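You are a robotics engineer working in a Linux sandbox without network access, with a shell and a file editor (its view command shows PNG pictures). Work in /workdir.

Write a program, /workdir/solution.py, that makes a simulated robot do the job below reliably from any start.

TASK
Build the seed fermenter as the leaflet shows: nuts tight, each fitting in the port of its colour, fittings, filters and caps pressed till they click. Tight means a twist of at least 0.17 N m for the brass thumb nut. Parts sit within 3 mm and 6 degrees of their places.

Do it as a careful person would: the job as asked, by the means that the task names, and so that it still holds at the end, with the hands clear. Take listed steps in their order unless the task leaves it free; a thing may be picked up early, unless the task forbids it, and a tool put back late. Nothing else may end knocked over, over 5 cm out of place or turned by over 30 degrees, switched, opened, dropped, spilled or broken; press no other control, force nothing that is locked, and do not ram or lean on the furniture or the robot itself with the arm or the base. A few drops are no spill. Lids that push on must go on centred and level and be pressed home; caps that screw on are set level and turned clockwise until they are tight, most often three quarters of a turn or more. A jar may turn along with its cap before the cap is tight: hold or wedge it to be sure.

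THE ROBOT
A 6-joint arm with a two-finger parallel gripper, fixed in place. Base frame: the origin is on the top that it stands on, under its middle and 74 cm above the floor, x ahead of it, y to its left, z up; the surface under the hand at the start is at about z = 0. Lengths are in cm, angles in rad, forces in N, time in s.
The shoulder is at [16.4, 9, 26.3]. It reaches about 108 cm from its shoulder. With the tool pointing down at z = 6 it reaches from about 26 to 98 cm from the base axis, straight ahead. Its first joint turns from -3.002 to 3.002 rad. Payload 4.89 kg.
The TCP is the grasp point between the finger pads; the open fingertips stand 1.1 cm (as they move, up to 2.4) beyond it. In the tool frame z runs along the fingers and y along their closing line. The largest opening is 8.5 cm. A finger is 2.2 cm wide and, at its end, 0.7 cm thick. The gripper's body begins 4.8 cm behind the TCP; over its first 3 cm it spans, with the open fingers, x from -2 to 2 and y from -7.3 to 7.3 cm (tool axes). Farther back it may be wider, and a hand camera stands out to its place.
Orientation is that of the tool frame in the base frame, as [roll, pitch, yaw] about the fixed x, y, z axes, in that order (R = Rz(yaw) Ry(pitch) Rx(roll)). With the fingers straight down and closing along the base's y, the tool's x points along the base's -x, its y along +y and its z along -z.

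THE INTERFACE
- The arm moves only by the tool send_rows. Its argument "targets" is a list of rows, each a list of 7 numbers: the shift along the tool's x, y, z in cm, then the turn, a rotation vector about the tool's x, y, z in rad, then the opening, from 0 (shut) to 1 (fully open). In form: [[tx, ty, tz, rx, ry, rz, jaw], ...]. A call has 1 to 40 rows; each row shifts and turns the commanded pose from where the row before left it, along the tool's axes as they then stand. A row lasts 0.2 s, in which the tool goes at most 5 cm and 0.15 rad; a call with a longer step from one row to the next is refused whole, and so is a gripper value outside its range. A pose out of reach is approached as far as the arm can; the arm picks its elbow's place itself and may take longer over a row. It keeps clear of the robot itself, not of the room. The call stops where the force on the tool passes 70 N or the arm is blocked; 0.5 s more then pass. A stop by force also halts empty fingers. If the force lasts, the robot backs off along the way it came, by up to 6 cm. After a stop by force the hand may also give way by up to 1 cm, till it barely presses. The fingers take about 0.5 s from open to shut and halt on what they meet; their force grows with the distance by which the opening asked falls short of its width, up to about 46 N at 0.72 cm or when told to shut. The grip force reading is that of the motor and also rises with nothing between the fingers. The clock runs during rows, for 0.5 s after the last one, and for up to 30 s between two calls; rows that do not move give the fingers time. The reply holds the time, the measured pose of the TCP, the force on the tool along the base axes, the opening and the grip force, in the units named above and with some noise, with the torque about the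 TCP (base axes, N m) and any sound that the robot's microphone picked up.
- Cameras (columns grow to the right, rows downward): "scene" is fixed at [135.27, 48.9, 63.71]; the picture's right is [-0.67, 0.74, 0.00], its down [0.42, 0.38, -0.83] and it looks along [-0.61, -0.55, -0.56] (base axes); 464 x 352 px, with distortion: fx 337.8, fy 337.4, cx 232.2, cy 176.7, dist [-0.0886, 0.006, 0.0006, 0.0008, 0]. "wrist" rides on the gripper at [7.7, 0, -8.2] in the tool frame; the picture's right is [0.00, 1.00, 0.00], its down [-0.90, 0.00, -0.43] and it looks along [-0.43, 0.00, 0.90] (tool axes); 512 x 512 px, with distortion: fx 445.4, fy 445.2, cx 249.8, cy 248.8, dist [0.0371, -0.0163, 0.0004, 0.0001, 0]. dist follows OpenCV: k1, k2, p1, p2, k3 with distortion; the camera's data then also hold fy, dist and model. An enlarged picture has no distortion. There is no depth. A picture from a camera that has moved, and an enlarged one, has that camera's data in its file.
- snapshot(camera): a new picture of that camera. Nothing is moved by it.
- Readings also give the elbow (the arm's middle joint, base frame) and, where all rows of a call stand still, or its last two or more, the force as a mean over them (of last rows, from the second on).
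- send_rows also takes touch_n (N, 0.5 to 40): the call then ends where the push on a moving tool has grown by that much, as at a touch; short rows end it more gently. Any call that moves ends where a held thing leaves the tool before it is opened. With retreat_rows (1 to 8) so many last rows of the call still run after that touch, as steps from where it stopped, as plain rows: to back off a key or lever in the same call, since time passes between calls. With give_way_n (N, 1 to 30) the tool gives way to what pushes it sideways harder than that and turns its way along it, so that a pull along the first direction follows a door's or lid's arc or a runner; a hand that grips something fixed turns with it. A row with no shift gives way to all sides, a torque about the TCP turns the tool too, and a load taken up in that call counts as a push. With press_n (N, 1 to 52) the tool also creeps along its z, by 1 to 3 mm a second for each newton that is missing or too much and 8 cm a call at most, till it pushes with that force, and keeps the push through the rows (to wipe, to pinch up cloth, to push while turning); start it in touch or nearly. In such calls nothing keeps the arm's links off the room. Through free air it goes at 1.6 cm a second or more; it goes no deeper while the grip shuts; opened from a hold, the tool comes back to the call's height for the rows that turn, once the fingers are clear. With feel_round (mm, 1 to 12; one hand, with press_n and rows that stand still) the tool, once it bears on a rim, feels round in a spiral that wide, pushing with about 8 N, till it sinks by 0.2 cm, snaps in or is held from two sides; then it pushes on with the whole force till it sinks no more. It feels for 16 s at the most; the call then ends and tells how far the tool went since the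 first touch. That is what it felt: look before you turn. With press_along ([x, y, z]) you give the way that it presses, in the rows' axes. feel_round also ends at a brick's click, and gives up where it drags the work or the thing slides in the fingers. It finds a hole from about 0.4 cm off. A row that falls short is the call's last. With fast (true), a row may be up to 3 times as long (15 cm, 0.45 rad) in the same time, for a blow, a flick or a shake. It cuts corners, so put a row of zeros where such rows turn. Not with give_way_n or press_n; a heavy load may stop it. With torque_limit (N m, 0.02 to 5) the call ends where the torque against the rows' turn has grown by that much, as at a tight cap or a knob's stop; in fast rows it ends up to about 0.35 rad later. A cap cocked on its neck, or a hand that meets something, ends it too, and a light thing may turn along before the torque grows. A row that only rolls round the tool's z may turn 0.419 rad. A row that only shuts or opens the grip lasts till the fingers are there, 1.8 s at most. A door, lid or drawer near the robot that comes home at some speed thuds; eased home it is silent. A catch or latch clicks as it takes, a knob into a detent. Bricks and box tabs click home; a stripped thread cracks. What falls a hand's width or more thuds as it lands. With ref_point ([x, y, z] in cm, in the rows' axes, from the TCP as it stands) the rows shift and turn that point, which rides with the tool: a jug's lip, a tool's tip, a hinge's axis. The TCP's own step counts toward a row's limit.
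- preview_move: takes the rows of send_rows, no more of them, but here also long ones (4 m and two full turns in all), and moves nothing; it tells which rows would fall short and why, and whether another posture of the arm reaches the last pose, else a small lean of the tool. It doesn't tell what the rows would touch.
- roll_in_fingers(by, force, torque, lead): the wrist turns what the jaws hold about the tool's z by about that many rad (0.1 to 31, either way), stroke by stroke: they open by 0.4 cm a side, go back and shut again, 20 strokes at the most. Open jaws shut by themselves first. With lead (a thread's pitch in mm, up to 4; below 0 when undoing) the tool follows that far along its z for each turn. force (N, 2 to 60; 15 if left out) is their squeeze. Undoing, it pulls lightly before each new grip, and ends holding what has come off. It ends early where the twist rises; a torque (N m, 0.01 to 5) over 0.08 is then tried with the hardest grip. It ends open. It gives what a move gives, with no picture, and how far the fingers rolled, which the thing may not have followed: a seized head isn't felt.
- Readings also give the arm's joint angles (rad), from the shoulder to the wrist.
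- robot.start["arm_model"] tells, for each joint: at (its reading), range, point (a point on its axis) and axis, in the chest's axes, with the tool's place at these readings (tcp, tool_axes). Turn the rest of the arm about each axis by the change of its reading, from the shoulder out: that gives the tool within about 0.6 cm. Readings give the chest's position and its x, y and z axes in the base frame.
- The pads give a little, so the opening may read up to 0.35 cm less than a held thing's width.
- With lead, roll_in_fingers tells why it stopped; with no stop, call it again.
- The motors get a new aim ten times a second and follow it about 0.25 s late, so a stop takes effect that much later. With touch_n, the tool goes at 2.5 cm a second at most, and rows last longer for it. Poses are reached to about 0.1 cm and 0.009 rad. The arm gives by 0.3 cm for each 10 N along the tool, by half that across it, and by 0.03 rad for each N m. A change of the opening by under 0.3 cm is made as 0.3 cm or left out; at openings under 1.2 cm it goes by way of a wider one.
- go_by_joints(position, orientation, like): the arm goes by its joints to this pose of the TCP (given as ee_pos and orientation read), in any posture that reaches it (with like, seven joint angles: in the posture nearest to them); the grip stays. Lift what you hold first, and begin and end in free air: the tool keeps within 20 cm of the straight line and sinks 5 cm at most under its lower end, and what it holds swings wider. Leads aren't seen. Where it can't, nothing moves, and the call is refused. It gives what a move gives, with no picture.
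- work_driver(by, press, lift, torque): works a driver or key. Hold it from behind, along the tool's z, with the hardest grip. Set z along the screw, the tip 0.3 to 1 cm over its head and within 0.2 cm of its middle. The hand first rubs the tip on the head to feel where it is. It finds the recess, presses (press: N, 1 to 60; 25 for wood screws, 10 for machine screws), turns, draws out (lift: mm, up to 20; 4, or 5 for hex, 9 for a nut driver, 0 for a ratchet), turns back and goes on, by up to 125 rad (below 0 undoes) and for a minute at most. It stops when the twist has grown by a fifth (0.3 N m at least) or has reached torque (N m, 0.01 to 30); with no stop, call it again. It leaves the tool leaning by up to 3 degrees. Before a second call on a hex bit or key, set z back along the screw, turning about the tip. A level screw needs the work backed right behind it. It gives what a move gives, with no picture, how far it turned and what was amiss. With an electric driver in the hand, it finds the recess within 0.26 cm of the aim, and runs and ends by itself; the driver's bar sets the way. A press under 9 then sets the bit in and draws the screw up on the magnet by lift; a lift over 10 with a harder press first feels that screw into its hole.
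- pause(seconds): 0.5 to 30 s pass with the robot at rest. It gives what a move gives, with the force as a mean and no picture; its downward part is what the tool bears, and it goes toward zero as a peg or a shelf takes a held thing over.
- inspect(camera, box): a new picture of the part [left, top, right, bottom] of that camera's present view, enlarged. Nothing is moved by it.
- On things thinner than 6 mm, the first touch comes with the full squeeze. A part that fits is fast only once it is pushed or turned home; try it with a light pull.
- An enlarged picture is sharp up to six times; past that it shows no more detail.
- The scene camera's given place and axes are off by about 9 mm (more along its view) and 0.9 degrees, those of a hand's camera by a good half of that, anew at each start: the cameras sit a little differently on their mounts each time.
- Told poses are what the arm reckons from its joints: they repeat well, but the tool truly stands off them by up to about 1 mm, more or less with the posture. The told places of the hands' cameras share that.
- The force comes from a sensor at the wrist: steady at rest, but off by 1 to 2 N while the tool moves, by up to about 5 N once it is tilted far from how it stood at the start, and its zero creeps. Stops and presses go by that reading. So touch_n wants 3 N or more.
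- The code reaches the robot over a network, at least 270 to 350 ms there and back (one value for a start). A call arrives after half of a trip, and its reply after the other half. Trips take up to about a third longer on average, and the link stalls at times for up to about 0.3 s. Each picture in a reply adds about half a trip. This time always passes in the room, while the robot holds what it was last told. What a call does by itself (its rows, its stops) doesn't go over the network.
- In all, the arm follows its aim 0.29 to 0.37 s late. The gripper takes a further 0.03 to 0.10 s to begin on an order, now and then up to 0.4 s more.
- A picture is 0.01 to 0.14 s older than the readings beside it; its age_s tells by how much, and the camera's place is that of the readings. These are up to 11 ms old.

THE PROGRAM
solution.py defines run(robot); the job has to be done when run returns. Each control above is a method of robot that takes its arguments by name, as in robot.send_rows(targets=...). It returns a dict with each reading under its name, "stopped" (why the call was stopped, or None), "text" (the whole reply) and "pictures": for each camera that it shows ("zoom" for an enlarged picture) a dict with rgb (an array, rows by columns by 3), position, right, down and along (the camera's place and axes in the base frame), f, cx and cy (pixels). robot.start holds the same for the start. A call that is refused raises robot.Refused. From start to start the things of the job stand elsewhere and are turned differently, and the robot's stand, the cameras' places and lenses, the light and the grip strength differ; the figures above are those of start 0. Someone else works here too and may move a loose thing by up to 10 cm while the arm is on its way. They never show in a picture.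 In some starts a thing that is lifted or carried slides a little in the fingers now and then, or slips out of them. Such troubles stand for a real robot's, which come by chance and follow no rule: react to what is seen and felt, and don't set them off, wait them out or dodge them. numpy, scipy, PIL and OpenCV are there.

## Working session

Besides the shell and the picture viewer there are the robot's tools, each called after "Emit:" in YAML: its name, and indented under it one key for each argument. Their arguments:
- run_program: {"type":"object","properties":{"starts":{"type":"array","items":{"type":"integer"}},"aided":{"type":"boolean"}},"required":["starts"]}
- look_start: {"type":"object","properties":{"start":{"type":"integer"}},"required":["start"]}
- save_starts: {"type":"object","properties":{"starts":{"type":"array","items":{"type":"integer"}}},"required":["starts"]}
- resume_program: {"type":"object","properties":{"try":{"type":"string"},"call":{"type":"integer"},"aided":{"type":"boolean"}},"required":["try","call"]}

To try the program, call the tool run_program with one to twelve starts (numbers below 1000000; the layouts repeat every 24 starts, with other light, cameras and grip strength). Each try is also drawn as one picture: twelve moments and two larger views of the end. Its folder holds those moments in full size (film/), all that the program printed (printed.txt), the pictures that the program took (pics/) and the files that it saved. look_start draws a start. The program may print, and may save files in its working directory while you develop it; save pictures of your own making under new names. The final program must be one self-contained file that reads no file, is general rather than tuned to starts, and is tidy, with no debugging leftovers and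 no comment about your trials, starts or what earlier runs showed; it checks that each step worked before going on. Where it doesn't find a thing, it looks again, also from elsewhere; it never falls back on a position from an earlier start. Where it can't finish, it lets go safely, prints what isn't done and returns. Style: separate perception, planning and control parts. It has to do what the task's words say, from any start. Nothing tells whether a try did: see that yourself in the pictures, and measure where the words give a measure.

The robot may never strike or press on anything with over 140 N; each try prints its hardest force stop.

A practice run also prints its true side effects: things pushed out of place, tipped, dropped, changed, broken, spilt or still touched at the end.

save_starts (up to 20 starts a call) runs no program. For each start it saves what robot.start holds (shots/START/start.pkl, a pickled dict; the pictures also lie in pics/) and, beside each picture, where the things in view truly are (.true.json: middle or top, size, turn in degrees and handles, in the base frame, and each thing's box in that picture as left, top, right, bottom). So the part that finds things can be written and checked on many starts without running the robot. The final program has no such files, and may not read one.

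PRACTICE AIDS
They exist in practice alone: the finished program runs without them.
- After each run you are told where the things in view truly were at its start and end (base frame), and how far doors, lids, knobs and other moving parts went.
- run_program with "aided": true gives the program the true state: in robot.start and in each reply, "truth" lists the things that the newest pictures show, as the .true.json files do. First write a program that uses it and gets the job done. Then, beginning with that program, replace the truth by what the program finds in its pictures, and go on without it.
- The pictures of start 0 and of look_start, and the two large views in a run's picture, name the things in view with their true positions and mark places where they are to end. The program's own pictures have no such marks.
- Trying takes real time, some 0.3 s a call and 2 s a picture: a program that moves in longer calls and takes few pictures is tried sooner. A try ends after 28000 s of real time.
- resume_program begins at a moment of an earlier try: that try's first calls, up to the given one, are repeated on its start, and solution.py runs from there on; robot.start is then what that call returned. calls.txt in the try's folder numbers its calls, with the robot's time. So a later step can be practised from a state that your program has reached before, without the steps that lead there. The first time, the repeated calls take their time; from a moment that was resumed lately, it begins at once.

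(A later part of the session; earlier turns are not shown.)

```bash
cd /workdir && cat src/p2_vision.py
```

```text
# ------------------------------------------------------------------------------------------------
# Perception
# ------------------------------------------------------------------------------------------------

CAMERA_PITCH = np.radians(25.5)
MOUNT = frame((7.69, 0, -8.16), turn((0, -CAMERA_PITCH, 0)) @ turn(np.pi / 2 * UP))
HUES = {'red': (3, 9, 0.45), 'orange': (21, 8, 0.55), 'beige': (34, 14, 0.15), 'brass': (42, 12, 0.3),
        'yellow': (47, 10, 0.5), 'green': (132, 25, 0.3), 'teal': (184, 20, 0.25), 'blue': (221, 16, 0.5),
        'purple': (268, 25, 0.25)}


def fingertip(opening):
    """How far the fingertips stand beyond the TCP at this opening."""
    return np.sqrt(5.75 ** 2 - (opening / 2 - 0.57) ** 2) - 3.3


def ramp(value, low, high):
    return np.clip((value - low) / (high - low), 0, 1)


def likeness(rgb, bench, colour):
    """For each pixel, from 0 to 1, how much it looks like the colour in a light that shows the bench as given."""
    hue, saturation, value = cv2.split(cv2.cvtColor((rgb / bench).astype(np.float32), cv2.COLOR_RGB2HSV))
    if colour == 'white':
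        return ramp(saturation, 0.25, 0.15) * ramp(value, 0.95, 1.2)
    if colour == 'steel':
        return ramp(saturation, 0.3, 0.18) * ramp(value, 0.3, 0.5)
    if colour == 'black':
        return ramp(value, 0.75, 0.45) * ramp(saturation * value, 0.14, 0.07)
    centre, spread, least = HUES[colour]
    return np.exp(-(wrap(hue - centre, 360) / spread) ** 4) * ramp(saturation, least - 0.08, least + 0.08)


def sample(image, at):
    at = at.astype(np.float32)
    return cv2.remap(image, at[..., 0], at[..., 1], cv2.INTER_LINEAR, borderMode=cv2.BORDER_CONSTANT)


def edge_tensor(rgb, blur):
    """Edge power and its two parts by direction (cos 2a, sin 2a), and the power that mere grain reaches."""
    image = cv2.GaussianBlur(22 * np.sqrt(rgb.astype(np.float32) + 8), (0, 0), blur)
    gx, gy = cv2.Sobel(image, -1, 1, 0, scale=0.125), cv2.Sobel(image, -1, 0, 1, scale=0.125)
    xx, yy, xy = (gx * gx).mean(2), (gy * gy).mean(2), (gx * gy).mean(2)
    grain = max(9 * float(np.percentile((xx + yy)[::3, ::3], 40)), (1.2 / blur) ** 2)
    return np.dstack([xx + yy, xx - yy, 2 * xy]), grain


class View:
    """An undistorted picture of the wrist camera, with the tool's pose and opening when it was taken."""

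    def __init__(self, picture, opening):
        self.rgb, self.opening = picture['rgb'], opening
        self.focal, self.centre = picture['f'], np.array([picture['cx'], picture['cy']])
        self.size = np.array(self.rgb.shape[1::-1])
        axes = Rotation.from_matrix(np.array([picture['right'], picture['down'], picture['along']]).T)
        self.tool = frame(picture['position'], axes.as_matrix()) @ inverse(MOUNT)
        self.tensors = {}

    def pixels(self, in_camera):
        return in_camera[..., :2] / np.maximum(in_camera[..., 2:], 0.1) * self.focal + self.centre

    def tensor(self, blur):
        if blur not in self.tensors:
            self.tensors[blur] = edge_tensor(self.rgb, blur)
        return self.tensors[blur]

    def behind_fingers(self, in_tool, eye):
        """Which points, in the tool frame, the fingers hide from an eye at this place."""
        ray = in_tool - eye
        ray = np.where(abs(ray) < 1e-6, 1e-6, ray)
        half, tip = self.opening / 2, fingertip(self.opening)
        hidden = np.zeros(in_tool.shape[:-1], bool)
        for side in (1, -1):
            for x, outer, end in ((1.18, 1.2, tip + 0.08), (2.0, 3.2, tip - 3.4)):
                a = (np.array([-x, side * (half - 0.03), -8]) - eye) / ray
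                b = (np.array([x, side * (half + outer), end]) - eye) / ray
                hidden |= np.minimum(a, b).max(-1) < np.minimum(np.maximum(a, b).min(-1), 1)
        return hidden


class Sight:
    """A shape's edges in one view.

    place(x) gives the shape's pose in the camera's frame for the unknowns x; veil tells which points, in
    that frame, something else hides.
    """

    def __init__(self, view, shape, place, veil):
        self.view, self.shape, self.place, self.veil = view, shape, place, veil
        self.at = self.normal = self.double = self.scale = self.slope = None

    def linearise(self, x):
        """Projects the edges, and notes how they move with the unknowns. False if too few are in view."""
        pose, view = self.place(x), self.view
        eye = inverse(pose)[:3, 3]
        points, tangents = self.shape.edges(eye, 7 * norm(eye) / view.focal)
        seen = apply(pose, points)
        at = view.pixels(seen)
        keep = (at > 3).all(1) & (at < view.size - 4).all(1) & (seen[:, 2] > 1) & ~self.veil(seen)
        points, self.at, self.scale = points[keep], at[keep], view.focal / seen[keep, 2]
        along = view.pixels(apply(pose, points + 0.01 * tangents[keep])) - self.at
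        self.normal = along[:, ::-1] * [1, -1] / np.maximum(norm(along, axis=1), 1e-9)[:, None]
        self.double = np.c_[self.normal[:, 0] ** 2 - self.normal[:, 1] ** 2, 2 * self.normal.prod(1)]
        self.slope = np.stack([(view.pixels(apply(self.place(x + step), points)) - self.at) / 1e-4
                               for step in 1e-4 * np.eye(len(x))], 2)
        return len(points) >= 10

    def pace(self):
        """How far each edge point moves across its edge, in cm, for a unit of each unknown."""
        return np.einsum('ni,nik->nk', self.normal, self.slope) / self.scale[:, None]

    def agreement(self, steps, width):
        """For each trial step of the unknowns, how well edges of the right direction lie within this width."""
        tensor, grain = self.view.tensor(1.2)
        field = tensor[..., 1:] / (tensor[..., :1] + grain)
        field = cv2.GaussianBlur(field, (0, 0), max(width * np.median(self.scale), 0.5))
        few = slice(None, None, len(self.at) * len(steps) // 500000 + 1)
        return np.concatenate([
            (sample(field, self.at[few] + np.einsum('nik,mk->mni', self.slope[few], part)) * self.double[few])
            .sum(2).mean(1) for part in np.array_split(steps, len(steps) // 2000 + 1)])

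    def offsets(self, width):
        """From each edge point to the picture's best edge within about this width: its distance and its worth."""
        reach = max(2.5 * width * np.median(self.scale), 3)
        tensor, grain = self.view.tensor(1.2 if reach < 16 else 2.4)
        steps = np.linspace(-reach, reach, int(np.clip(3 * reach, 15, 61)))
        across = sample(tensor, self.at[:, None] + steps[None, :, None] * self.normal[:, None])
        strength = np.sqrt(np.maximum((across[..., 1:] * self.double[:, None]).sum(2), 0))
        left, mid, right = strength[:, :-2], strength[:, 1:-1], strength[:, 2:]
        worth = np.where((mid >= left) & (mid > right), mid ** 2 / (across[:, 1:-1, 0] + grain), 0)
        best = np.argmax(worth * np.sqrt(mid) * np.exp(-0.5 * (2.5 * steps[1:-1] / reach) ** 2), 1)
        pick = np.arange(len(best)), best
        curve = np.minimum(left[pick] - 2 * mid[pick] + right[pick], -1e-6)
        pixels = steps[1:-1][best] + np.clip(0.5 * (left[pick] - right[pick]) / curve, -0.5, 0.5) * (steps[1] - steps[0])
        return pixels / self.scale, ramp(worth[pick], 0.25, 0.75)


def search(sight, x, spans):
    """The best of ever finer grids of the unknowns round x; spans gives the half range of each."""
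    x, spans = np.array(x, float), np.array(spans, float)
    count = 12 if np.count_nonzero(spans) < 4 else 6
    for _ in range(4):
        if not sight.linearise(x):
            break
        pace = np.maximum(np.sqrt((sight.pace() ** 2).mean(0)), 1e-6)
        width = max((spans * pace).max() / count, 0.02)
        axes = [np.linspace(-span, span, 2 * int(np.ceil(span * p / width)) + 1) for span, p in zip(spans, pace)]
        steps = np.stack(np.meshgrid(*axes), -1).reshape(-1, len(x))
        x += steps[np.argmax(sight.agreement(steps, 0.7 * width))]
        if width < 0.035:
            break
        spans = np.minimum(spans, 2.5 * width / pace)
    return x


def refine(sights, x, spread, widths=(0.06, 0.04, 0.025, 0.015)):
    """Robust least squares on the edges' offsets, with the unknowns expected within spread of zero.

    Returns the unknowns and the share of the edges that the pictures confirm.
    """
    x, prior, quality = np.array(x, float), np.diag(1 / np.square(spread)), 0.0
    for width in widths:
        usable = [sight for sight in sights if sight.linearise(x)]
        if not usable:
            return x, 0.0
        pace = np.vstack([sight.pace() for sight in usable])
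        gap, worth = np.hstack([sight.offsets(width) for sight in usable])
        limit = np.maximum(width, 1 / np.concatenate([sight.scale for sight in usable]))
        step = np.zeros(len(x))
        for _ in range(4):
            weight = worth / (1 + ((gap - pace @ step) / limit) ** 2) ** 2 / (3 * limit) ** 2
            step = np.linalg.solve(pace.T @ (pace * weight[:, None]) + prior, pace.T @ (weight * gap) - prior @ x)
        x += step
        quality = float(np.mean(worth * (abs(gap - pace @ step) < 1.3 * limit)))
    return x, quality


class Eye:
    """The wrist camera: takes views and fits the parts' shapes to them."""

    CELL = 0.1

    def __init__(self, lens, arm):
        self.arm = arm
        self.focal, self.centre, self.size = lens['f'], np.array([lens['cx'], lens['cy']]), len(lens['rgb'])
        self.mount = MOUNT.copy()
        self.bench = 0.0
        self.bench_colour = np.full(3, 150.0)

    def camera(self, view):
        return view.tool @ self.mount

    def look(self, point=None, radius=None):
        """A view of this radius round the point, or of all that the camera sees."""
        box = [0, 0, self.size, self.size]
        if point is not None:
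            x, y, depth = apply(inverse(self.arm.pose @ self.mount), point)
            depth = max(depth, 1.0)
            half = self.focal * radius / depth * (1 + (x * x + y * y) / depth ** 2)
            half = np.clip(half, self.size / 12, self.size / 2 - 1)
            centre = np.clip(self.centre + self.focal * np.array([x, y]) / depth, half, self.size - 1 - half)
            box = [int(v) for v in (*(centre - half), *(centre + half))]
        view = View(self.arm.call('inspect', camera='wrist', box=box)['pictures']['zoom'], self.arm.opening)
        self.arm.correct(view.tool)
        return view

    def sees(self, view, point, radius):
        """Whether all within this radius of the point is in the view, clear of the fingers."""
        points = apply(inverse(self.camera(view)), point + radius * np.array([(1, 0, 0), (-1, 0, 0), (0, 1, 0), (0, -1, 0)]))
        at = view.pixels(points)
        return (at > 0).all() and (at < view.size).all() and not self.veil(view, ())(points).any()

    def note_bench(self, view):
        """Learns in what colour the light shows the bench, which fills most of this view."""
        pixels = view.rgb[::4, ::4].reshape(-1, 3).astype(float)
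        grey = pixels[(np.ptp(pixels, axis=1) < 0.25 * pixels.max(1)) & (pixels.max(1) > 50)]
        self.bench_colour = np.median(grey if len(grey) > 100 else pixels, 0)

    def veil(self, view, others):
        """A test for points in the camera's frame: do the fingers or these other things hide them?"""
        frames = [(thing.kind, inverse(thing.pose) @ self.camera(view)) for thing in others if thing.pose is not None]

        def hidden(points):
            result = view.behind_fingers(apply(self.mount, points), self.mount[:3, 3])
            for kind, into in frames:
                result |= kind.shape.hides(apply(into, points), into[:3, 3], 0.03)
            return result
        return hidden

    def fit(self, shape, pose, views, spread, spans=None, others=(), axes=np.eye(3), pivot=None):
        """Fits the shape, starting from this pose. Returns its pose and the share of its edges that was found.

        spread tells how far it may be off, spans how far to search: three shifts and three turns along these axes.
        """
        free = np.flatnonzero(spread)

        def posed(x):
            change = np.zeros(6)
            change[free] = x
            return moved(pose, axes @ change[:3], axes @ change[3:], pivot)

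        def sight(view):
            into = inverse(self.camera(view))
            return Sight(view, shape, lambda x: into @ posed(x), self.veil(view, others))

        sights = [sight(view) for view in views]
        x = np.zeros(len(free)) if spans is None else search(sights[0], np.zeros(len(free)), np.array(spans)[free])
        x, quality = refine(sights, x, np.array(spread)[free])
        return posed(x), quality

    def stood_up(self, pose, view, height):
        """The pose upright, moved along the line of sight to this height."""
        eye = self.camera(view)[:3, 3]
        return upright(eye + (pose[:3, 3] - eye) * (height - eye[2]) / (pose[2, 3] - eye[2]), yaw_of(pose))

    def orient(self, kind, pose, view, others):
        """The pose, turned about its axis as the view best shows it."""
        into = inverse(self.camera(view))
        sight = Sight(view, kind.shape, lambda x: into @ moved(pose, spin=x[0] * UP), self.veil(view, others))
        steps = np.linspace(-0.09, 0.09, 13)[:, None]
        scores = [(score, yaw + step[0]) for yaw in np.arange(0, kind.period, 0.18) if sight.linearise(np.array([yaw]))
                  for score, step in zip(sight.agreement(steps, 0.08), steps)]
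        return moved(pose, spin=max(scores, default=(0, 0))[1] * UP)

    def calibrate(self, sightings):
        """Finds how the camera truly sits on the hand, from (thing, views) seen from several sides."""
        def posed(index, x):
            change = x[6 + 4 * index:]
            return moved(sightings[index][0].pose, change[:3], change[3] * UP)

        def mounted(x):
            return self.mount @ frame(x[:3], turn(x[3:6]))

        def sight(index, view):
            return Sight(view, sightings[index][0].kind.shape,
                         lambda x: inverse(view.tool @ mounted(x)) @ posed(index, x), self.veil(view, ()))

        spread = np.array([0.5] * 3 + [0.015] * 3 + [1, 1, 0.5, 0.1] * len(sightings))
        rows, gaps = [], []
        for index, (thing, views) in enumerate(sightings):
            for view in views:
                pose, quality = self.fit(thing.kind.shape, thing.pose, [view], (2, 2, 1, 0.02, 0.02, 0.1),
                                         (1.5, 1.5, 0, 0, 0, 0.05))
                found, model = inverse(self.camera(view)) @ pose, sight(index, view)
                if quality > 0.3:
                    marks = np.array([(x, y, z) for x, y, z, _ in thing.kind.shape.circles])

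                    def spots(x, model=model, marks=marks, view=view):
                        return view.pixels(apply(model.place(x), marks)).ravel() / view.focal * 1000
                    start = spots(0 * spread)
                    rows.append(np.array([(spots(step) - start) / 1e-4 for step in 1e-4 * np.eye(len(spread))]).T)
                    gaps.append(view.pixels(apply(found, marks)).ravel() / view.focal * 1000 - start)
        if len(rows) < 4:
            raise Trouble('too few good views to calibrate the camera')
        pace = np.vstack(rows)
        x = np.linalg.solve(pace.T @ pace + np.diag(1 / spread ** 2), pace.T @ np.concatenate(gaps))
        x, quality = refine([sight(index, view) for index, (_, views) in enumerate(sightings) for view in views],
                            x, spread, (0.08, 0.05, 0.03, 0.02, 0.015))
        poses = [posed(index, x) for index in range(len(sightings))]
        self.mount = mounted(x)
        return poses, quality

    def colour_share(self, view, pose, patch, colour, others=()):
        """How much of a ring-shaped patch (inner radius, outer radius, height) at this pose has the colour."""
        inner, outer, height = patch
        radii, angles = np.meshgrid(np.linspace(inner, outer, 7)[1:-1], np.linspace(0, 6.2, 32))
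        points = apply(inverse(self.camera(view)) @ pose, np.c_[(*polar(radii.ravel(), angles.ravel()),
                                                                 np.full(radii.size, height))])
        at = view.pixels(points)
        seen = (at > 0).all(1) & (at < view.size - 1).all(1) & ~self.veil(view, others)(points)
        if seen.sum() < 10:
            return 0.0
        pixels = sample(view.rgb, at[None, seen])
        glare = (pixels.max(2) > 245) & (colour != 'white')
        return float(np.average(likeness(pixels, self.bench_colour, colour), weights=np.where(glare, 0.05, 1)))

    def plan_view(self, view, grid, height):
        """The picture as if seen from straight above, true to scale at this height, and where it is valid."""
        points = apply(inverse(self.camera(view)), np.dstack([grid, np.full(grid.shape[:2], height)]))
        at = view.pixels(points)
        valid = (at > 1).all(2) & (at < view.size - 2).all(2) & (points[..., 2] > 1)
        return sample(view.rgb, at), cv2.erode(valid.astype(np.float32), np.ones((5, 5)))

    def footprint(self, view):
        """A grid of the places (x, y) on the bench that the view covers."""
        camera = self.camera(view)
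        corners = np.array([(0, 0), (1, 0), (0, 1), (1, 1)]) * view.size
        rays = np.c_[(corners - view.centre) / view.focal, np.ones(4)] @ camera[:3, :3].T
        ends = camera[:2, 3] + rays[:, :2] * ((camera[2, 3] - self.bench) / np.maximum(-rays[:, 2], 0.75))[:, None]
        low, high = np.minimum(ends.min(0), camera[:2, 3]), np.maximum(ends.max(0), camera[:2, 3])
        return np.dstack(np.meshgrid(np.arange(low[0], high[0], self.CELL), np.arange(low[1], high[1], self.CELL)))

    def spot(self, view, kind, foot, count=12):
        """The likeliest places in the view for a part of this kind that stands upright at this height."""
        grid = self.footprint(view)

        def disc(radius):
            steps = np.arange(-int(radius / self.CELL) - 3, int(radius / self.CELL) + 4) * self.CELL
            x, y = np.meshgrid(steps, steps)
            return np.hypot(x, y), np.arctan2(y, x)

        def spread_over(image, kernel):
            return cv2.filter2D(image, cv2.CV_32F, kernel.astype(np.float32), borderType=cv2.BORDER_CONSTANT)

        edges = 0
        for radius, height in kind.signs:
            rgb, valid = self.plan_view(view, grid, foot + height)
            tensor, _ = edge_tensor(rgb, 0.7)
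            field = tensor[..., 1:] / (tensor[..., :1] + 16) * valid[..., None]
            far, angle = disc(radius)
            ring = np.exp(-0.5 * ((far - radius) / (0.06 + 0.015 * radius)) ** 2)
            ring /= ring.sum() * len(kind.signs)
            edges += spread_over(field[..., 0], ring * np.cos(2 * angle))
            edges += spread_over(field[..., 1], ring * np.sin(2 * angle))
        inner, outer, height = kind.patch
        rgb, valid = self.plan_view(view, grid, foot + height)
        far, _ = disc(outer)
        face = (far >= inner) & (far <= outer)
        colour = spread_over(likeness(rgb, self.bench_colour, kind.colour) * valid, face / face.sum())
        score = (np.maximum(edges, 0) + 0.1) * colour
        peaks = np.argwhere((score >= cv2.dilate(score, np.ones((15, 15)))) & (score > 0.22))
        peaks = sorted(peaks, key=lambda peak: -score[tuple(peak)])[:count]
        return [np.r_[grid[row, column], foot] for row, column in peaks]
```

```bash
cd /workdir && cat src/p3_plan.py src/p4_control.py
```

```text
# ------------------------------------------------------------------------------------------------
# Planning
# ------------------------------------------------------------------------------------------------

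UPPER_ARM, FOREARM, SIDESTEP, WRIST, HAND = 42.5, 39.2, 13.4, 10.0, 24.2
DOWNWARD = np.diag([-1.0, 1.0, -1.0])
PLAY = 0.6
LEAST_ROOM = 0.15
APPROACH, HOVER = 5.0, 3.0
YAWS = np.radians(np.arange(0, 360, 5))
TILTS = np.radians([0, 5, -5, 10, -10, 15, -15, 20, 24, 28, 31, 34, 37, 40, 43, 46, 50])


def heading(yaw, tilt=0.0):
    """The axes of a tool that points down, turned by yaw and then tilted toward its camera's side."""
    return turn(yaw * UP) @ turn((0, tilt, 0)) @ DOWNWARD


def holding(kind, yaw, tilt, wall):
    """The tool's pose in a part's frame, holding it with this yaw and tilt, this far beside its axis."""
    axes = heading(yaw, tilt)
    tips = turn(yaw * UP) @ (-1.1 * np.sin(tilt), wall, kind.grip + 1.1 * abs(np.sin(tilt)))
    return frame(tips - fingertip(kind.width) * axes[:, 2], axes)


def beads(a, b, radius, count):
    """Balls (x, y, z, radius) in a row."""
    return np.c_[np.linspace(a, b, count), np.full(count, radius)]


def hand_balls(opening):
    """Balls that fill the finger pads, and balls that fill the rest of the hand, in the tool frame."""
    half, tip = opening / 2, fingertip(opening)
    pads, rest = [], [beads((0, 0, -10.6), (0, 0, -HAND - 3), 4.6, 8), beads((8.2, 0, -9.2), (4, 0, -12.5), 3.2, 3)]
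    for side in (1, -1):
        pads += [beads((x, side * (half + 0.38), tip - 0.36), (x, side * (half + 0.38), tip - 3.5), 0.42, 7)
                 for x in (-0.78, -0.26, 0.26, 0.78)]
        knuckle = 5.6 + 0.07 * opening
        for x in (-0.8, 0.8):
            links = [(x, side * (half + 0.7), tip - 3.2), (x, side * (half + 2.5), tip - 5.1), (x, side * knuckle, -6.6)]
            rest += [beads(links[0], links[1], 0.7, 4), beads(links[1], links[2], 0.8, 6),
                     beads(links[2], (x, side * 3, -8.6), 1.2, 3),
                     beads((1.5 * x, side * (half + 0.8), tip - 4.5), (1.5 * x, side * 1.3, -7.8), 0.8, 6)]
    return np.vstack(pads), np.vstack(rest)


def skin(kind):
    """Points, as balls of no size, all over a part."""
    return np.array([(x + outer * np.cos(angle), y + outer * np.sin(angle), z, 0)
                     for x, y, _, outer, bottom, top in kind.bulk
                     for z in np.linspace(bottom, top, int((top - bottom) / 1.5) + 2)
                     for angle in np.linspace(0, 2 * np.pi, int(4 * outer) + 3, endpoint=False)])


def carried(pose, balls):
    return np.c_[apply(pose, balls[:, :3]), balls[:, 3]]


class Linkage:
    """The arm's kinematics, with its elbow up and its wrist as at the start."""

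    def __init__(self, start):
        model = start['arm_model']
        self.base = np.add(start['chest position'], model['point'][0])
        self.limits = np.delete(model['range'], 2, 0) + [0.04, -0.04]
        self.limits[2, 0] = 0.14

    def chain(self, joints):
        """The tool's pose at these joint angles, and balls that fill the forearm and the wrist."""
        ahead, left = np.r_[polar(1, joints[0]), 0], np.r_[polar(1, joints[0] + np.pi / 2), 0]
        pitch = joints[1] + joints[2] - joints[3]
        upper, fore, up, out = (np.sin(angle) * ahead + np.cos(angle) * UP
                                for angle in (joints[1], joints[1] + joints[2], pitch, pitch + np.pi / 2))
        elbow = self.base + UPPER_ARM * upper
        wrist = elbow + FOREARM * fore
        corner = wrist + SIDESTEP * left
        z = np.cos(joints[4]) * left - np.sin(joints[4]) * up
        x = -np.cos(joints[5]) * out - np.sin(joints[5]) * np.cross(z, out)
        balls = np.vstack([beads(elbow, wrist, 4.6, 20), beads(wrist - 2 * left, corner, 4.8, 7),
                           beads(corner - 2 * out, corner + WRIST * out, 4.8, 6),
                           beads(elbow, elbow + 14 * left, 7.0, 3)])
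        return frame(corner + WRIST * out + HAND * z, np.c_[x, np.cross(z, x), z]), balls

    def solve(self, pose, strict=True):
        """The joint angles for this pose; None if it is out of reach, unless the nearest ones will do."""
        x, z = pose[:3, 0], pose[:3, 2]
        centre = pose[:3, 3] - HAND * z - self.base
        swing = np.arctan2(centre[1], centre[0]) - np.arcsin(min(SIDESTEP / np.hypot(*centre[:2]), 1))
        ahead, left = np.r_[polar(1, swing), 0], np.r_[polar(1, swing + np.pi / 2), 0]
        out = unit(np.cross(z, left))
        far, high = (centre - WRIST * out) @ ahead, (centre - WRIST * out)[2]
        bend = np.arccos(np.clip((far ** 2 + high ** 2 - UPPER_ARM ** 2 - FOREARM ** 2) / (2 * UPPER_ARM * FOREARM), -1, 1))
        lean = np.arctan2(far, high) - np.arctan2(FOREARM * np.sin(bend), UPPER_ARM + FOREARM * np.cos(bend))
        joints = np.array([swing, lean, bend, lean + bend - np.arctan2(-out[2], out @ ahead), np.arccos(z @ left),
                           np.arctan2(-x @ np.cross(z, out), -x @ out)])
        within = (joints >= self.limits[:, 0]).all() and (joints <= self.limits[:, 1]).all()
        return joints if within or not strict else None


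class Planner:
    """Chooses poses and paths that are in reach and clear of the things and of the furniture."""

    def __init__(self, linkage, things):
        self.linkage, self.things = linkage, things
        self.hands, self.skins = {}, {}

    def gap_to_things(self, balls, ignore=()):
        gap = np.inf
        for thing in self.things:
            if thing.pose is not None and thing not in ignore:
                local = (balls[:, :3] - thing.pose[:3, 3]) @ thing.pose[:3, :3]
                near = norm(local, axis=1) - balls[:, 3] < thing.kind.radius + thing.kind.top - thing.kind.bottom + 4
                if near.any():
                    x, y, inner, outer, bottom, top = np.array(thing.kind.bulk).T[:, :, None]
                    px, py, pz = local[near].T
                    far = np.hypot(px - x, py - y)
                    across, along = np.maximum(inner - far, far - outer), np.maximum(bottom - pz, pz - top)
                    gaps = np.hypot(np.maximum(across, 0), np.maximum(along, 0)) + np.minimum(np.maximum(across, along), 0)
                    gap = min(gap, (gaps - balls[near, 3]).min())
        return gap

    @staticmethod
    def gap_to_furniture(balls):
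        """The bench lies under the work; the pegboard and the leaflet's sloping stand are to the right of it."""
        x, y, z, radius = balls.T
        leaflet = np.max([68 - x, 0.87 * (y + 19 + 0.55 * z), z - 30], 0)
        return (np.min([z, y + 43, leaflet], 0) - radius).min()

    def room(self, joints, opening, ignore=(), load=None):
        """The least gap between the arm, with its load (thing, pose in the tool frame), and all else."""
        opening = round(opening, 1)
        if opening not in self.hands:
            self.hands[opening] = hand_balls(opening)
        pose, arm = self.linkage.chain(joints)
        pads, rest = (carried(pose, balls) for balls in self.hands[opening])
        balls = np.vstack([arm, rest])
        if load:
            thing, held = load
            if thing.kind not in self.skins:
                self.skins[thing.kind] = skin(thing.kind)
            balls, ignore = np.vstack([balls, carried(pose @ held, self.skins[thing.kind])]), (thing, *ignore)
        return min(self.gap_to_things(np.vstack([balls, pads]), ignore), self.gap_to_furniture(balls),
                   (pads[:, 2] - pads[:, 3]).min() + 0.6)

    def room_over(self, pose, heights, opening, ignore=()):
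        """The least gap with the tool at these heights over the pose; negative where one is out of reach."""
        solutions = [self.linkage.solve(moved(pose, height * UP)) for height in heights]
        if any(joints is None for joints in solutions) or np.ptp([joints[5] for joints in solutions]) > 1:
            return -1.0
        return min(self.room(joints, opening, ignore) for joints in solutions)

    def raised(self, pose, height):
        """Joint angles with the tool at least this high, drawn in toward the base as far as that needs."""
        inward = unit((self.linkage.base - pose[:3, 3]) * [1, 1, 0])
        own = self.linkage.solve(pose, strict=False)
        for drawn in np.arange(0, 20, 1.0):
            joints = self.linkage.solve(moved(pose, max(height - pose[2, 3], 0) * UP + drawn * inward), strict=False)
            if joints[2] >= min(self.linkage.limits[2, 0], own[2]):
                break
        joints[5] = own[5]
        return joints

    def rows(self, first, last):
        """How many rows a move between these joint angles takes."""
        poses = [self.linkage.chain(joints)[0] for joints in np.linspace(first, last, 6)]
        paces = [max(norm((b - a)[:3, 3]) / 4.3, norm(turn_between(a, b)) / 0.14) for a, b in zip(poses, poses[1:])]
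        return int(np.ceil(5 * max(paces) - 0.05))

    def route(self, start, goal, opening, load=None):
        """Poses that lead from the start to the goal, over the top of whatever is between them."""
        first, last = self.linkage.solve(start, strict=False), self.linkage.solve(goal)
        if last is None:
            raise Trouble('a pose is out of reach')
        needed = min(1.5, 0.8 * self.room(first, opening, load=load), 0.8 * self.room(last, opening, load=load))
        height = min(start[2, 3], goal[2, 3])
        if norm((goal - start)[:2, 3]) > 14:
            tops = [apply(thing.pose, thing.kind.top * UP)[2] for thing in self.things
                    if thing.pose is not None and not (load and thing is load[0])]
            hanging = apply(load[1], load[0].kind.bottom * UP)[2] if load else 0
            height = max(tops + [STUD_TOP]) + max(hanging, 2.4) + 2.5
        for height in height + np.arange(0, 30, 3):
            corners = [first, self.raised(start, height), self.raised(goal, height), last]
            path = [joints for a, b in zip(corners, corners[1:]) for joints in np.linspace(a, b, 2 * self.rows(a, b) + 1)[1:]]
            if all(self.room(joints, opening, load=load) >= needed - 0.05 for joints in path):
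                return [self.linkage.chain(joints)[0] for joints in path[1:-1:2]] + [goal]
        raise Trouble('there is no clear way')

    def viewpoint(self, point, distance, yaw, slant, opening, load=None):
        """A clear pose from which the camera looks at the point, with about this yaw and slant from the vertical."""
        for yaw_change in sorted(np.radians(np.arange(-180, 180, 20)), key=abs):
            for slant_change in (0, -0.2, -0.4, 0.2):
                axes = heading(yaw + yaw_change, CAMERA_PITCH - slant - slant_change)
                pose = frame(point - axes @ apply(MOUNT, (0, 0, distance)), axes)
                joints = self.linkage.solve(pose)
                if joints is not None and self.room(joints, opening, load=load) > 2:
                    return pose
        raise Trouble('there is no place to look from')

    def rate(self, pose, heights, opening, ignore):
        """The wrist's roll at this pose, and a cost that grows as room or reach run short there and at these heights."""
        joints = self.linkage.solve(pose)
        room = -1.0 if joints is None else self.room_over(pose, heights, opening, ignore)
        if room < LEAST_ROOM:
            return 0.0, np.inf
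        return joints[5], 3 * max(1 - room, 0) + 4 * max(0.4 - joints[2], 0) + 3 * max(abs(joints[5]) - 2.8, 0)

    def stance(self, point, opening, ignore, roll):
        """The roomiest pose that points the tool straight down at the point; roll is the wrist's present one."""
        poses = [frame(point, heading(yaw)) for yaw in YAWS]
        rolls, costs = np.array([self.rate(pose, (0, 2), opening, ignore) for pose in poses]).T
        if costs.min() == np.inf:
            raise Trouble('there is no room for the hand')
        return poses[np.argmin(costs + 0.3 * abs(rolls - roll))]

    def grasp(self, thing, goal, heights, roll):
        """Chooses how to hold a thing that stands upright and is to go to the goal.

        heights are those over the goal that the tool must pass; roll is the wrist's present one.
        Returns the tool's pose in the thing's frame and the turn that the thing gets at the goal, or None.
        """
        kind, opening = thing.kind, thing.kind.width + 2 * PLAY
        spins = YAWS[None, :] - YAWS[:, None]
        unfit = np.where(abs(wrap(spins, kind.period or YAWS[1])) < 0.01, 0, np.inf)
        lifts = (0, 2.5, max(APPROACH, 1.5 - kind.bottom))
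        chosen, lowest = None, np.inf
        for tilt, wall in product(TILTS, {kind.wall, -kind.wall}):
            price = 1.5 * bool(tilt) + 6 * abs(tilt)
            if price >= lowest:
                continue
            grasps = [holding(kind, yaw, tilt, wall) for yaw in YAWS]
            rolls, costs = np.array([self.rate(thing.pose @ grasp, lifts, opening, (thing,)) for grasp in grasps]).T
            if price + costs.min() < lowest:
                ends, more = np.array([self.rate(goal @ grasp, heights, opening, (thing,)) for grasp in grasps]).T
                total = price + (costs + 0.1 * abs(rolls - roll))[:, None] + more + 0.1 * abs(ends - rolls[:, None]) + unfit
                best = np.unravel_index(total.argmin(), total.shape)
                if total[best] < lowest:
                    chosen, lowest = (grasps[best[0]], spins[best]), total[best]
        return chosen


# ------------------------------------------------------------------------------------------------
# Control
# ------------------------------------------------------------------------------------------------

FULL_OPENING = 8.5
SIDE_GIVE = 0.015
WRIST_SWING = 2.95


class Arm:
    """Moves the tool, and keeps its pose in the frame in which the wrist camera's place is told."""

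    def __init__(self, robot):
        self.robot = robot
        self.offset, self.idle_force = np.zeros(3), np.zeros(3)
        self.reply = self.pose = self.opening = None
        self.clicked = False
        self.note(robot.start)
        self.jaw = min(self.opening / FULL_OPENING, 1.0)
        self.offset = View(robot.start['pictures']['wrist'], self.opening).tool[:3, 3] - self.pose[:3, 3]
        self.note(robot.start)

    @property
    def roll(self):
        return self.reply['joint angles'][-1]

    @property
    def push(self):
        """The force on the tool, less what it read when it last settled in free air."""
        return self.reply['force'] - self.idle_force

    def call(self, control, **arguments):
        """Calls one of the robot's controls, and listens for a click."""
        try:
            reply = getattr(self.robot, control)(**arguments)
        except self.robot.Refused as refusal:
            raise Trouble(f'the robot refused a call: {refusal}') from None
        self.clicked |= 'snap' in reply['text'].partition('heard:')[2]
        return reply

    def note(self, reply):
        """Takes over the readings of a move. Returns why it was stopped, or None."""
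        self.reply, self.opening = reply, reply['opening']
        self.pose = frame(reply['ee_pos'] + self.offset, Rotation.from_euler('xyz', reply['orientation']).as_matrix())
        return reply.get('stopped')

    def correct(self, pose):
        """Takes over the finer reading of the pose that comes with a picture."""
        self.offset += 0.1 * (pose - self.pose)[:3, 3]
        self.pose = pose

    def send(self, rows, **options):
        """Returns why the rows were stopped, or None."""
        for first in range(0, len(rows), 40):
            targets = [[*map(float, row), self.jaw] for row in rows[first:first + 40]]
            stopped = self.note(self.call('send_rows', targets=targets, **options))
            if stopped:
                return stopped
        return None

    def follow(self, poses, stride=4.5, **options):
        """Goes straight from one of the poses to the next, by rows of this length at most."""
        rows, here, last = [], self.pose, self.pose
        for pose in poses:
            shift, spin = (pose - last)[:3, 3], turn_between(last, pose)
            count = int(max(norm(shift) / stride, norm(spin) / 0.145)) + 1
            for share in np.arange(1, count + 1) / count:
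                goal, axes = moved(last, share * shift, share * spin), here[:3, :3]
                step, twist = np.round((goal - here)[:3, 3] @ axes, 2), np.round(turn_between(here, goal) @ axes, 3)
                rows.append(np.r_[step, twist])
                here = here @ frame(step, turn(twist))
            last = pose
        return self.send(rows, **options)

    def shift(self, step, stride=4.5, **options):
        return self.follow([moved(self.pose, step)], stride, **options)

    def settle(self, pose):
        """Comes down on the pose, which is in free air, from just above it."""
        self.follow([moved(pose, height * UP) for height in (0.8, 0.4, 0.2, 0)])
        self.idle_force = np.array(self.reply['force'])

    def grip(self, opening):
        self.jaw = float(np.clip(opening / FULL_OPENING, 0, 1))
        self.send(np.zeros((2, 6)))

    def feel_in(self):
        """Feels for the way into a hole under the load, and pushes lightly till it sinks no more."""
        self.send(np.zeros((2, 6)), press_n=8, feel_round=3, press_along=[float(v) for v in -self.pose[2, :3]])

    def press(self, most):
        """Presses down by steps, yielding sideways, till a click is heard or the push is this hard; then eases off."""
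        start, sent = self.pose, np.zeros(3)
        for _ in range(int(most / 4)):
            if self.clicked or self.push[2] > most:
                break
            step = SIDE_GIVE * self.push * (1, 1, 0) - 0.25 * UP
            if self.shift(step):
                return
            sent += step
        self.shift(0.85 * ((self.pose - start)[:3, 3] - sent))

    def twist(self, angle, advance=0.0, **options):
        """Advances along the tool's axis, then rolls the wrist by the angle."""
        count = int(abs(angle) / 0.41) + 1
        return self.send([(0, 0, advance, 0, 0, 0)] * bool(advance) + [(0, 0, 0, 0, 0, angle / count)] * count, **options)

    def tighten(self, torque):
        """Turns the nut between the fingers till the twist rises to the torque. Tells whether it did."""
        stopped = self.note(self.call('roll_in_fingers', by=6.0, force=15, torque=torque, lead=10 * THREAD_PITCH))
        self.jaw = self.opening / FULL_OPENING
        return 'rose to the torque' in (stopped or '')
```

```bash
cd /workdir && cat src/p5_job.py
```

```text
# ------------------------------------------------------------------------------------------------
# Finding and following the things
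# ------------------------------------------------------------------------------------------------

STATIONS = [((73, -1), 0.0, 0.3), ((99, 0), 0.0, 0.3), ((52, -1), 0.0, 0.25), ((48, -20), -1.57, 0.2),
            ((45, 8), -1.57, 0.1), ((80, 10), -1.57, 0.1), ((104, 8), 0.0, 0.4), ((104, -10), 0.0, 0.4),
            ((72, -12), -1.57, 0.3), ((32, 0), 3.14, 0.2), ((60, 6), 1.57, 0.2)]
CALIBRATION_VIEWS = [(PLATE, 24, 2.7, 0.1), (PLATE, 34, 1.5, 0.3), (PLATE, 24, 0.0, 0.5), (PLATE, 36, 0.0, 0.1),
                     (PLATE, 24, -1.5, 0.4), (PLATE, 32, -2.7, 0.1),
                     (VESSEL, 32, -2.1, 0.44), (VESSEL, 36, 0.0, 0.44), (VESSEL, 32, 2.1, 0.44)]
GOOD_FIT, SURE_FIT = 0.35, 0.6


class Workshop:
    """Keeps track of where the things are, and takes the hand to them."""

    def __init__(self, robot):
        self.arm = Arm(robot)
        self.eye = Eye(robot.start['pictures']['wrist'], self.arm)
        self.things = [Thing(kind) for kind in (*ALL_PARTS, RACK)]
        self.planner = Planner(Linkage(robot.start), self.things)
        self.load = None

    @property
    def base(self):
        """The part by which the fermenter is best seen."""
        return self.thing(PLATE if self.thing(PLATE).mounted else VESSEL)

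    def thing(self, kind):
        return next(thing for thing in self.things if thing.kind is kind)

    def near(self, thing, reach=12):
        """The other things that may hide this one."""
        return [other for other in self.things if other is not thing and other.pose is not None
                and norm((other.pose - thing.pose)[:2, 3]) < reach + other.kind.radius]

    def travel(self, goal):
        """Goes to the pose by a clear way."""
        for _ in range(3):
            path = self.planner.route(self.arm.pose, goal, self.arm.opening, self.load)
            stopped = self.arm.follow(path)
            self.check_grip()
            if stopped:
                raise Trouble(f'the arm was stopped on its way: {stopped}')
            if norm((self.arm.pose - goal)[:3, 3]) < 0.5 and norm(turn_between(self.arm.pose, goal)) < 0.03:
                return
        raise Trouble('the arm does not get there')

    def face(self, point, distance, yaw, slant):
        self.travel(self.planner.viewpoint(point, distance, yaw, slant, self.arm.opening, self.load))

    def look_at(self, thing, margin=0.8):
        kind = thing.kind
        return self.eye.look(thing.middle, np.hypot(kind.radius, (kind.top - max(kind.bottom, 0)) / 3) + margin)

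    def identify(self, kind, position):
        """Looks closely at the place. Returns a thing of this kind as it best fits there, and how well it does."""
        thing = Thing(kind, upright(position))
        view, others = self.look_at(thing, 1.0 + 0.25 * kind.radius), self.near(thing)
        span, spread = 0.6 + 0.25 * kind.radius, (3, 3, 0.3, 0.003, 0.003, 0.3 * bool(kind.period))
        fits = [self.eye.fit(kind.shape, upright(position, yaw), [view], spread, (span, span, 0, 0, 0, 0.2), others)
                for yaw in ((0, 0.35, 0.7) if kind is PLATE else (0,))]
        pose, quality = max(fits, key=lambda fit: fit[1])
        if kind.period:
            pose = self.eye.orient(kind, pose, view, others)
            pose, quality = self.eye.fit(kind.shape, pose, [view], spread, (0.3, 0.3, 0, 0, 0, 0.05), others)
        thing.pose = self.eye.stood_up(pose, view, position[2])
        return thing, quality * min(self.eye.colour_share(view, pose, kind.patch, kind.colour, others) / 0.45, 1)

    def is_explained(self, view, point):
        """Whether the top of a thing that is already known lies on the line of sight through the point."""
        eye = self.eye.camera(view)[:3, 3]
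        for thing in self.things:
            if thing.pose is not None and thing.kind is not RACK:
                face = apply(thing.pose, thing.kind.patch[2] * UP)
                if norm(eye + (point - eye) * (face - eye)[2] / (point - eye)[2] - face) < 0.85 * thing.kind.radius + 0.3:
                    return True
        return False

    def rack_slots(self):
        """The places where a fitting may hang: in line with the two probes, whose colours are unmistakable."""
        rack, first, second = (self.thing(kind).pose for kind in (RACK, ACIDITY_PROBE, OXYGEN_PROBE))
        if rack is not None:
            return [apply(rack, (step * RACK_PITCH, 0, RACK_TOP)) for step in range(-3, 4)]
        if first is None or second is None:
            return []
        along = unit((second - first)[:3, 3])
        return [first[:3, 3] + step * RACK_PITCH * along for step in sorted(range(-5, 7), key=lambda step: abs(step - 2))]

    def note_rack(self):
        """Notes where the rack stands, from the fittings that hang in it."""
        hanging = np.array([thing.pose[:2, 3] for thing in self.things if thing.kind.rest])
        along = np.linalg.svd(hanging - hanging.mean(0))[2][0]
        self.thing(RACK).pose = upright((*hanging.mean(0), self.eye.bench), np.arctan2(along[1], along[0]))

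    def survey(self, wanted):
        """Looks over the bench, from one place after another, till the wanted things are found."""
        stations = [(thing.pose[:2, 3], yaw, 0.25) for thing in wanted[:1] if thing.pose is not None
                    for yaw in (0.0, -1.57)] + STATIONS
        feet = {thing: thing.pose[2, 3] if thing.mounted else self.eye.bench + thing.kind.rest for thing in wanted}
        guesses = {thing: [] for thing in wanted}
        for thing in wanted:
            thing.pose = None
        for (x, y), yaw, slant in stations:
            self.face(np.array([x, y, 0.0]), 46, yaw, slant)
            view = self.eye.look()
            self.eye.note_bench(view)
            for thing in wanted:
                if thing.pose is None:
                    guesses[thing] += self.search_view(view, thing, feet[thing])
            if all(thing.pose is not None for thing in wanted):
                return
        for thing in wanted:
            if thing.pose is None and guesses[thing]:
                thing.pose = max(guesses[thing], key=lambda guess: guess[0])[1]
        if any(thing.pose is None for thing in wanted):
            raise Lost('not found: ' + ', '.join(thing.kind.name for thing in wanted if thing.pose is None))

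    def search_view(self, view, thing, foot):
        """Gives the thing its pose if the view surely shows it. Returns the less sure finds as (quality, pose)."""
        kind, eye, guesses = thing.kind, self.eye, []
        places = [place for place in self.rack_slots()
                  if kind.rest and eye.colour_share(view, upright(place), kind.patch, kind.colour) > 0.15]
        if not kind.rest or kind in (ACIDITY_PROBE, OXYGEN_PROBE) or self.thing(RACK).pose is not None:
            places += eye.spot(view, kind, foot)
        places = [place for place in places if eye.sees(view, place, kind.radius)
                  and not self.is_explained(view, place + kind.patch[2] * UP)]
        for place in places[:3]:
            found, quality = self.identify(kind, place)
            if quality > GOOD_FIT and not self.is_explained(view, apply(found.pose, kind.patch[2] * UP)):
                guesses.append((quality, found.pose))
                if quality > SURE_FIT:
                    thing.pose = found.pose
                    break
        return guesses

    def find_again(self, thing):
        """Looks for a thing that is not where it was; what is mounted on it has gone with it."""
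        riders = [other for other in self.things if thing.mounted and other.mounted and other is not thing]
        places = [inverse(thing.pose) @ rider.pose for rider in riders]
        for rider in riders:
            rider.pose = None
        self.survey([thing])
        for rider, place in zip(riders, places):
            rider.pose = thing.pose @ place

    def calibrate(self):
        """Finds the two large parts, and from them how the camera sits on the hand and where the bench is."""
        plate, vessel = self.thing(PLATE), self.thing(VESSEL)
        self.survey([vessel, plate])
        views = {PLATE: [], VESSEL: []}
        for kind, distance, yaw, slant in CALIBRATION_VIEWS:
            self.face(self.thing(kind).middle, distance, yaw, slant)
            views[kind].append(self.look_at(self.thing(kind), 1.5))
        (plate.pose, vessel.pose), quality = self.eye.calibrate([(plate, views[PLATE]), (vessel, views[VESSEL])])
        if quality < GOOD_FIT:
            raise Trouble('the camera could not be calibrated')
        self.eye.bench = (plate.pose[2, 3] + vessel.pose[2, 3]) / 2
        return self.read_ports(views[PLATE])

    def read_ports(self, views):
        """The port of each fitting, by the colours round the ports."""
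        plate = self.thing(PLATE)
        shares = [[sum(self.eye.colour_share(view, plate.pose @ frame((x, y, 0)), (0.8, 1.17, PLATE_THICKNESS), kind.colour)
                       for view in views) for x, y in PORTS] for kind in PORT_FITTINGS]
        return {PORT_FITTINGS[row]: PORTS[column] for row, column in zip(*linear_sum_assignment(shares, maximize=True))}

    def remeasure(self, thing, views, span=0.0, height=0.1):
        """Fits a standing thing anew: to the newest view alone, which must show it, and then to all."""
        kind, others = thing.kind, self.near(thing)
        spread = (2, 2, height, 0, 0, 0.2 * bool(kind.period))
        pose, quality = self.eye.fit(kind.shape, thing.pose, views[-1:], spread,
                                     (span, span, 0, 0, 0, 0.1) if span else None, others)
        if quality < GOOD_FIT:
            raise Missing(thing)
        if len(views) > 1:
            pose, _ = self.eye.fit(kind.shape, pose, views, spread, None, others)
        change = pose @ inverse(thing.pose)
        for other in self.things:
            if other is thing or thing.mounted and other.mounted:
                other.pose = change @ other.pose

    def gauge(self, thing, seat):
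        """How far a part that was put on its seat still stands above it; looks from other sides if need be."""
        kind = thing.kind
        play, lean = 0.02 + 0.01 * kind.radius ** 2, 0.002 * kind.radius ** 2
        for yaw in (None, 0.0, 2.1, -2.1):
            thing.pose = seat.pose @ frame(seat.height(thing.pose) * UP)
            if yaw is not None:
                self.face(thing.middle, 22, yaw, 0.3)
            view, others = self.look_at(thing, 1.0), self.near(thing)
            start = self.eye.orient(kind, thing.pose, view, others) if 0 < kind.period < 6 else thing.pose
            pose, quality = self.eye.fit(kind.shape, start, [view], (play, play, 1, lean, lean, 0.2 * bool(kind.period)),
                                         (0, 0, 0.7, 0, 0, 0.05), others)
            if quality > GOOD_FIT:
                thing.pose = pose
                return seat.height(pose) + kind.radius * norm(lean_of(pose))
        thing.mounted = False
        raise Missing(thing)

    def check_grip(self):
        """Raises Missing if the fingers have lost their load."""
        if self.load and self.arm.opening < self.load[0].kind.width - 0.6:
            (thing, held), self.load = self.load, None
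            thing.pose = self.arm.pose @ held
            raise Missing(thing)

    def measure_load(self):
        """Fits the held thing, which may have slid in the fingers."""
        self.check_grip()
        thing, held = self.load
        kind, shape = thing.kind, thing.kind.whole or thing.kind.shape
        thing.pose = self.arm.pose @ held
        view = self.eye.look(apply(thing.pose, (kind.bottom + kind.top) / 2 * UP),
                             np.hypot(kind.radius, (kind.top - kind.bottom) / 3) + 0.6)
        axes, pivot = view.tool[:3, :3], apply(view.tool, (0, 0, 1.5))
        spread = (0.1, 0.03, 0.1, 0.003, 0.03, 0.02 * bool(kind.period))
        pose, quality = self.eye.fit(shape, view.tool @ held, [view], spread, None, (), axes, pivot)
        if quality < GOOD_FIT + 0.15:
            spread = (1, 0.05, 1, 0.005, 0.3, 0.05 * bool(kind.period))
            other = self.eye.fit(shape, view.tool @ held, [view], spread, (0.6, 0, 0.6, 0, 0.2, 0), (), axes, pivot)
            pose, quality = max((pose, quality), other, key=lambda fit: fit[1])
        if quality < GOOD_FIT - 0.1:
            raise Trouble(f'the {kind.name} is not seen in the hand')
        thing.pose, self.load = pose, (thing, inverse(view.tool) @ pose)
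```

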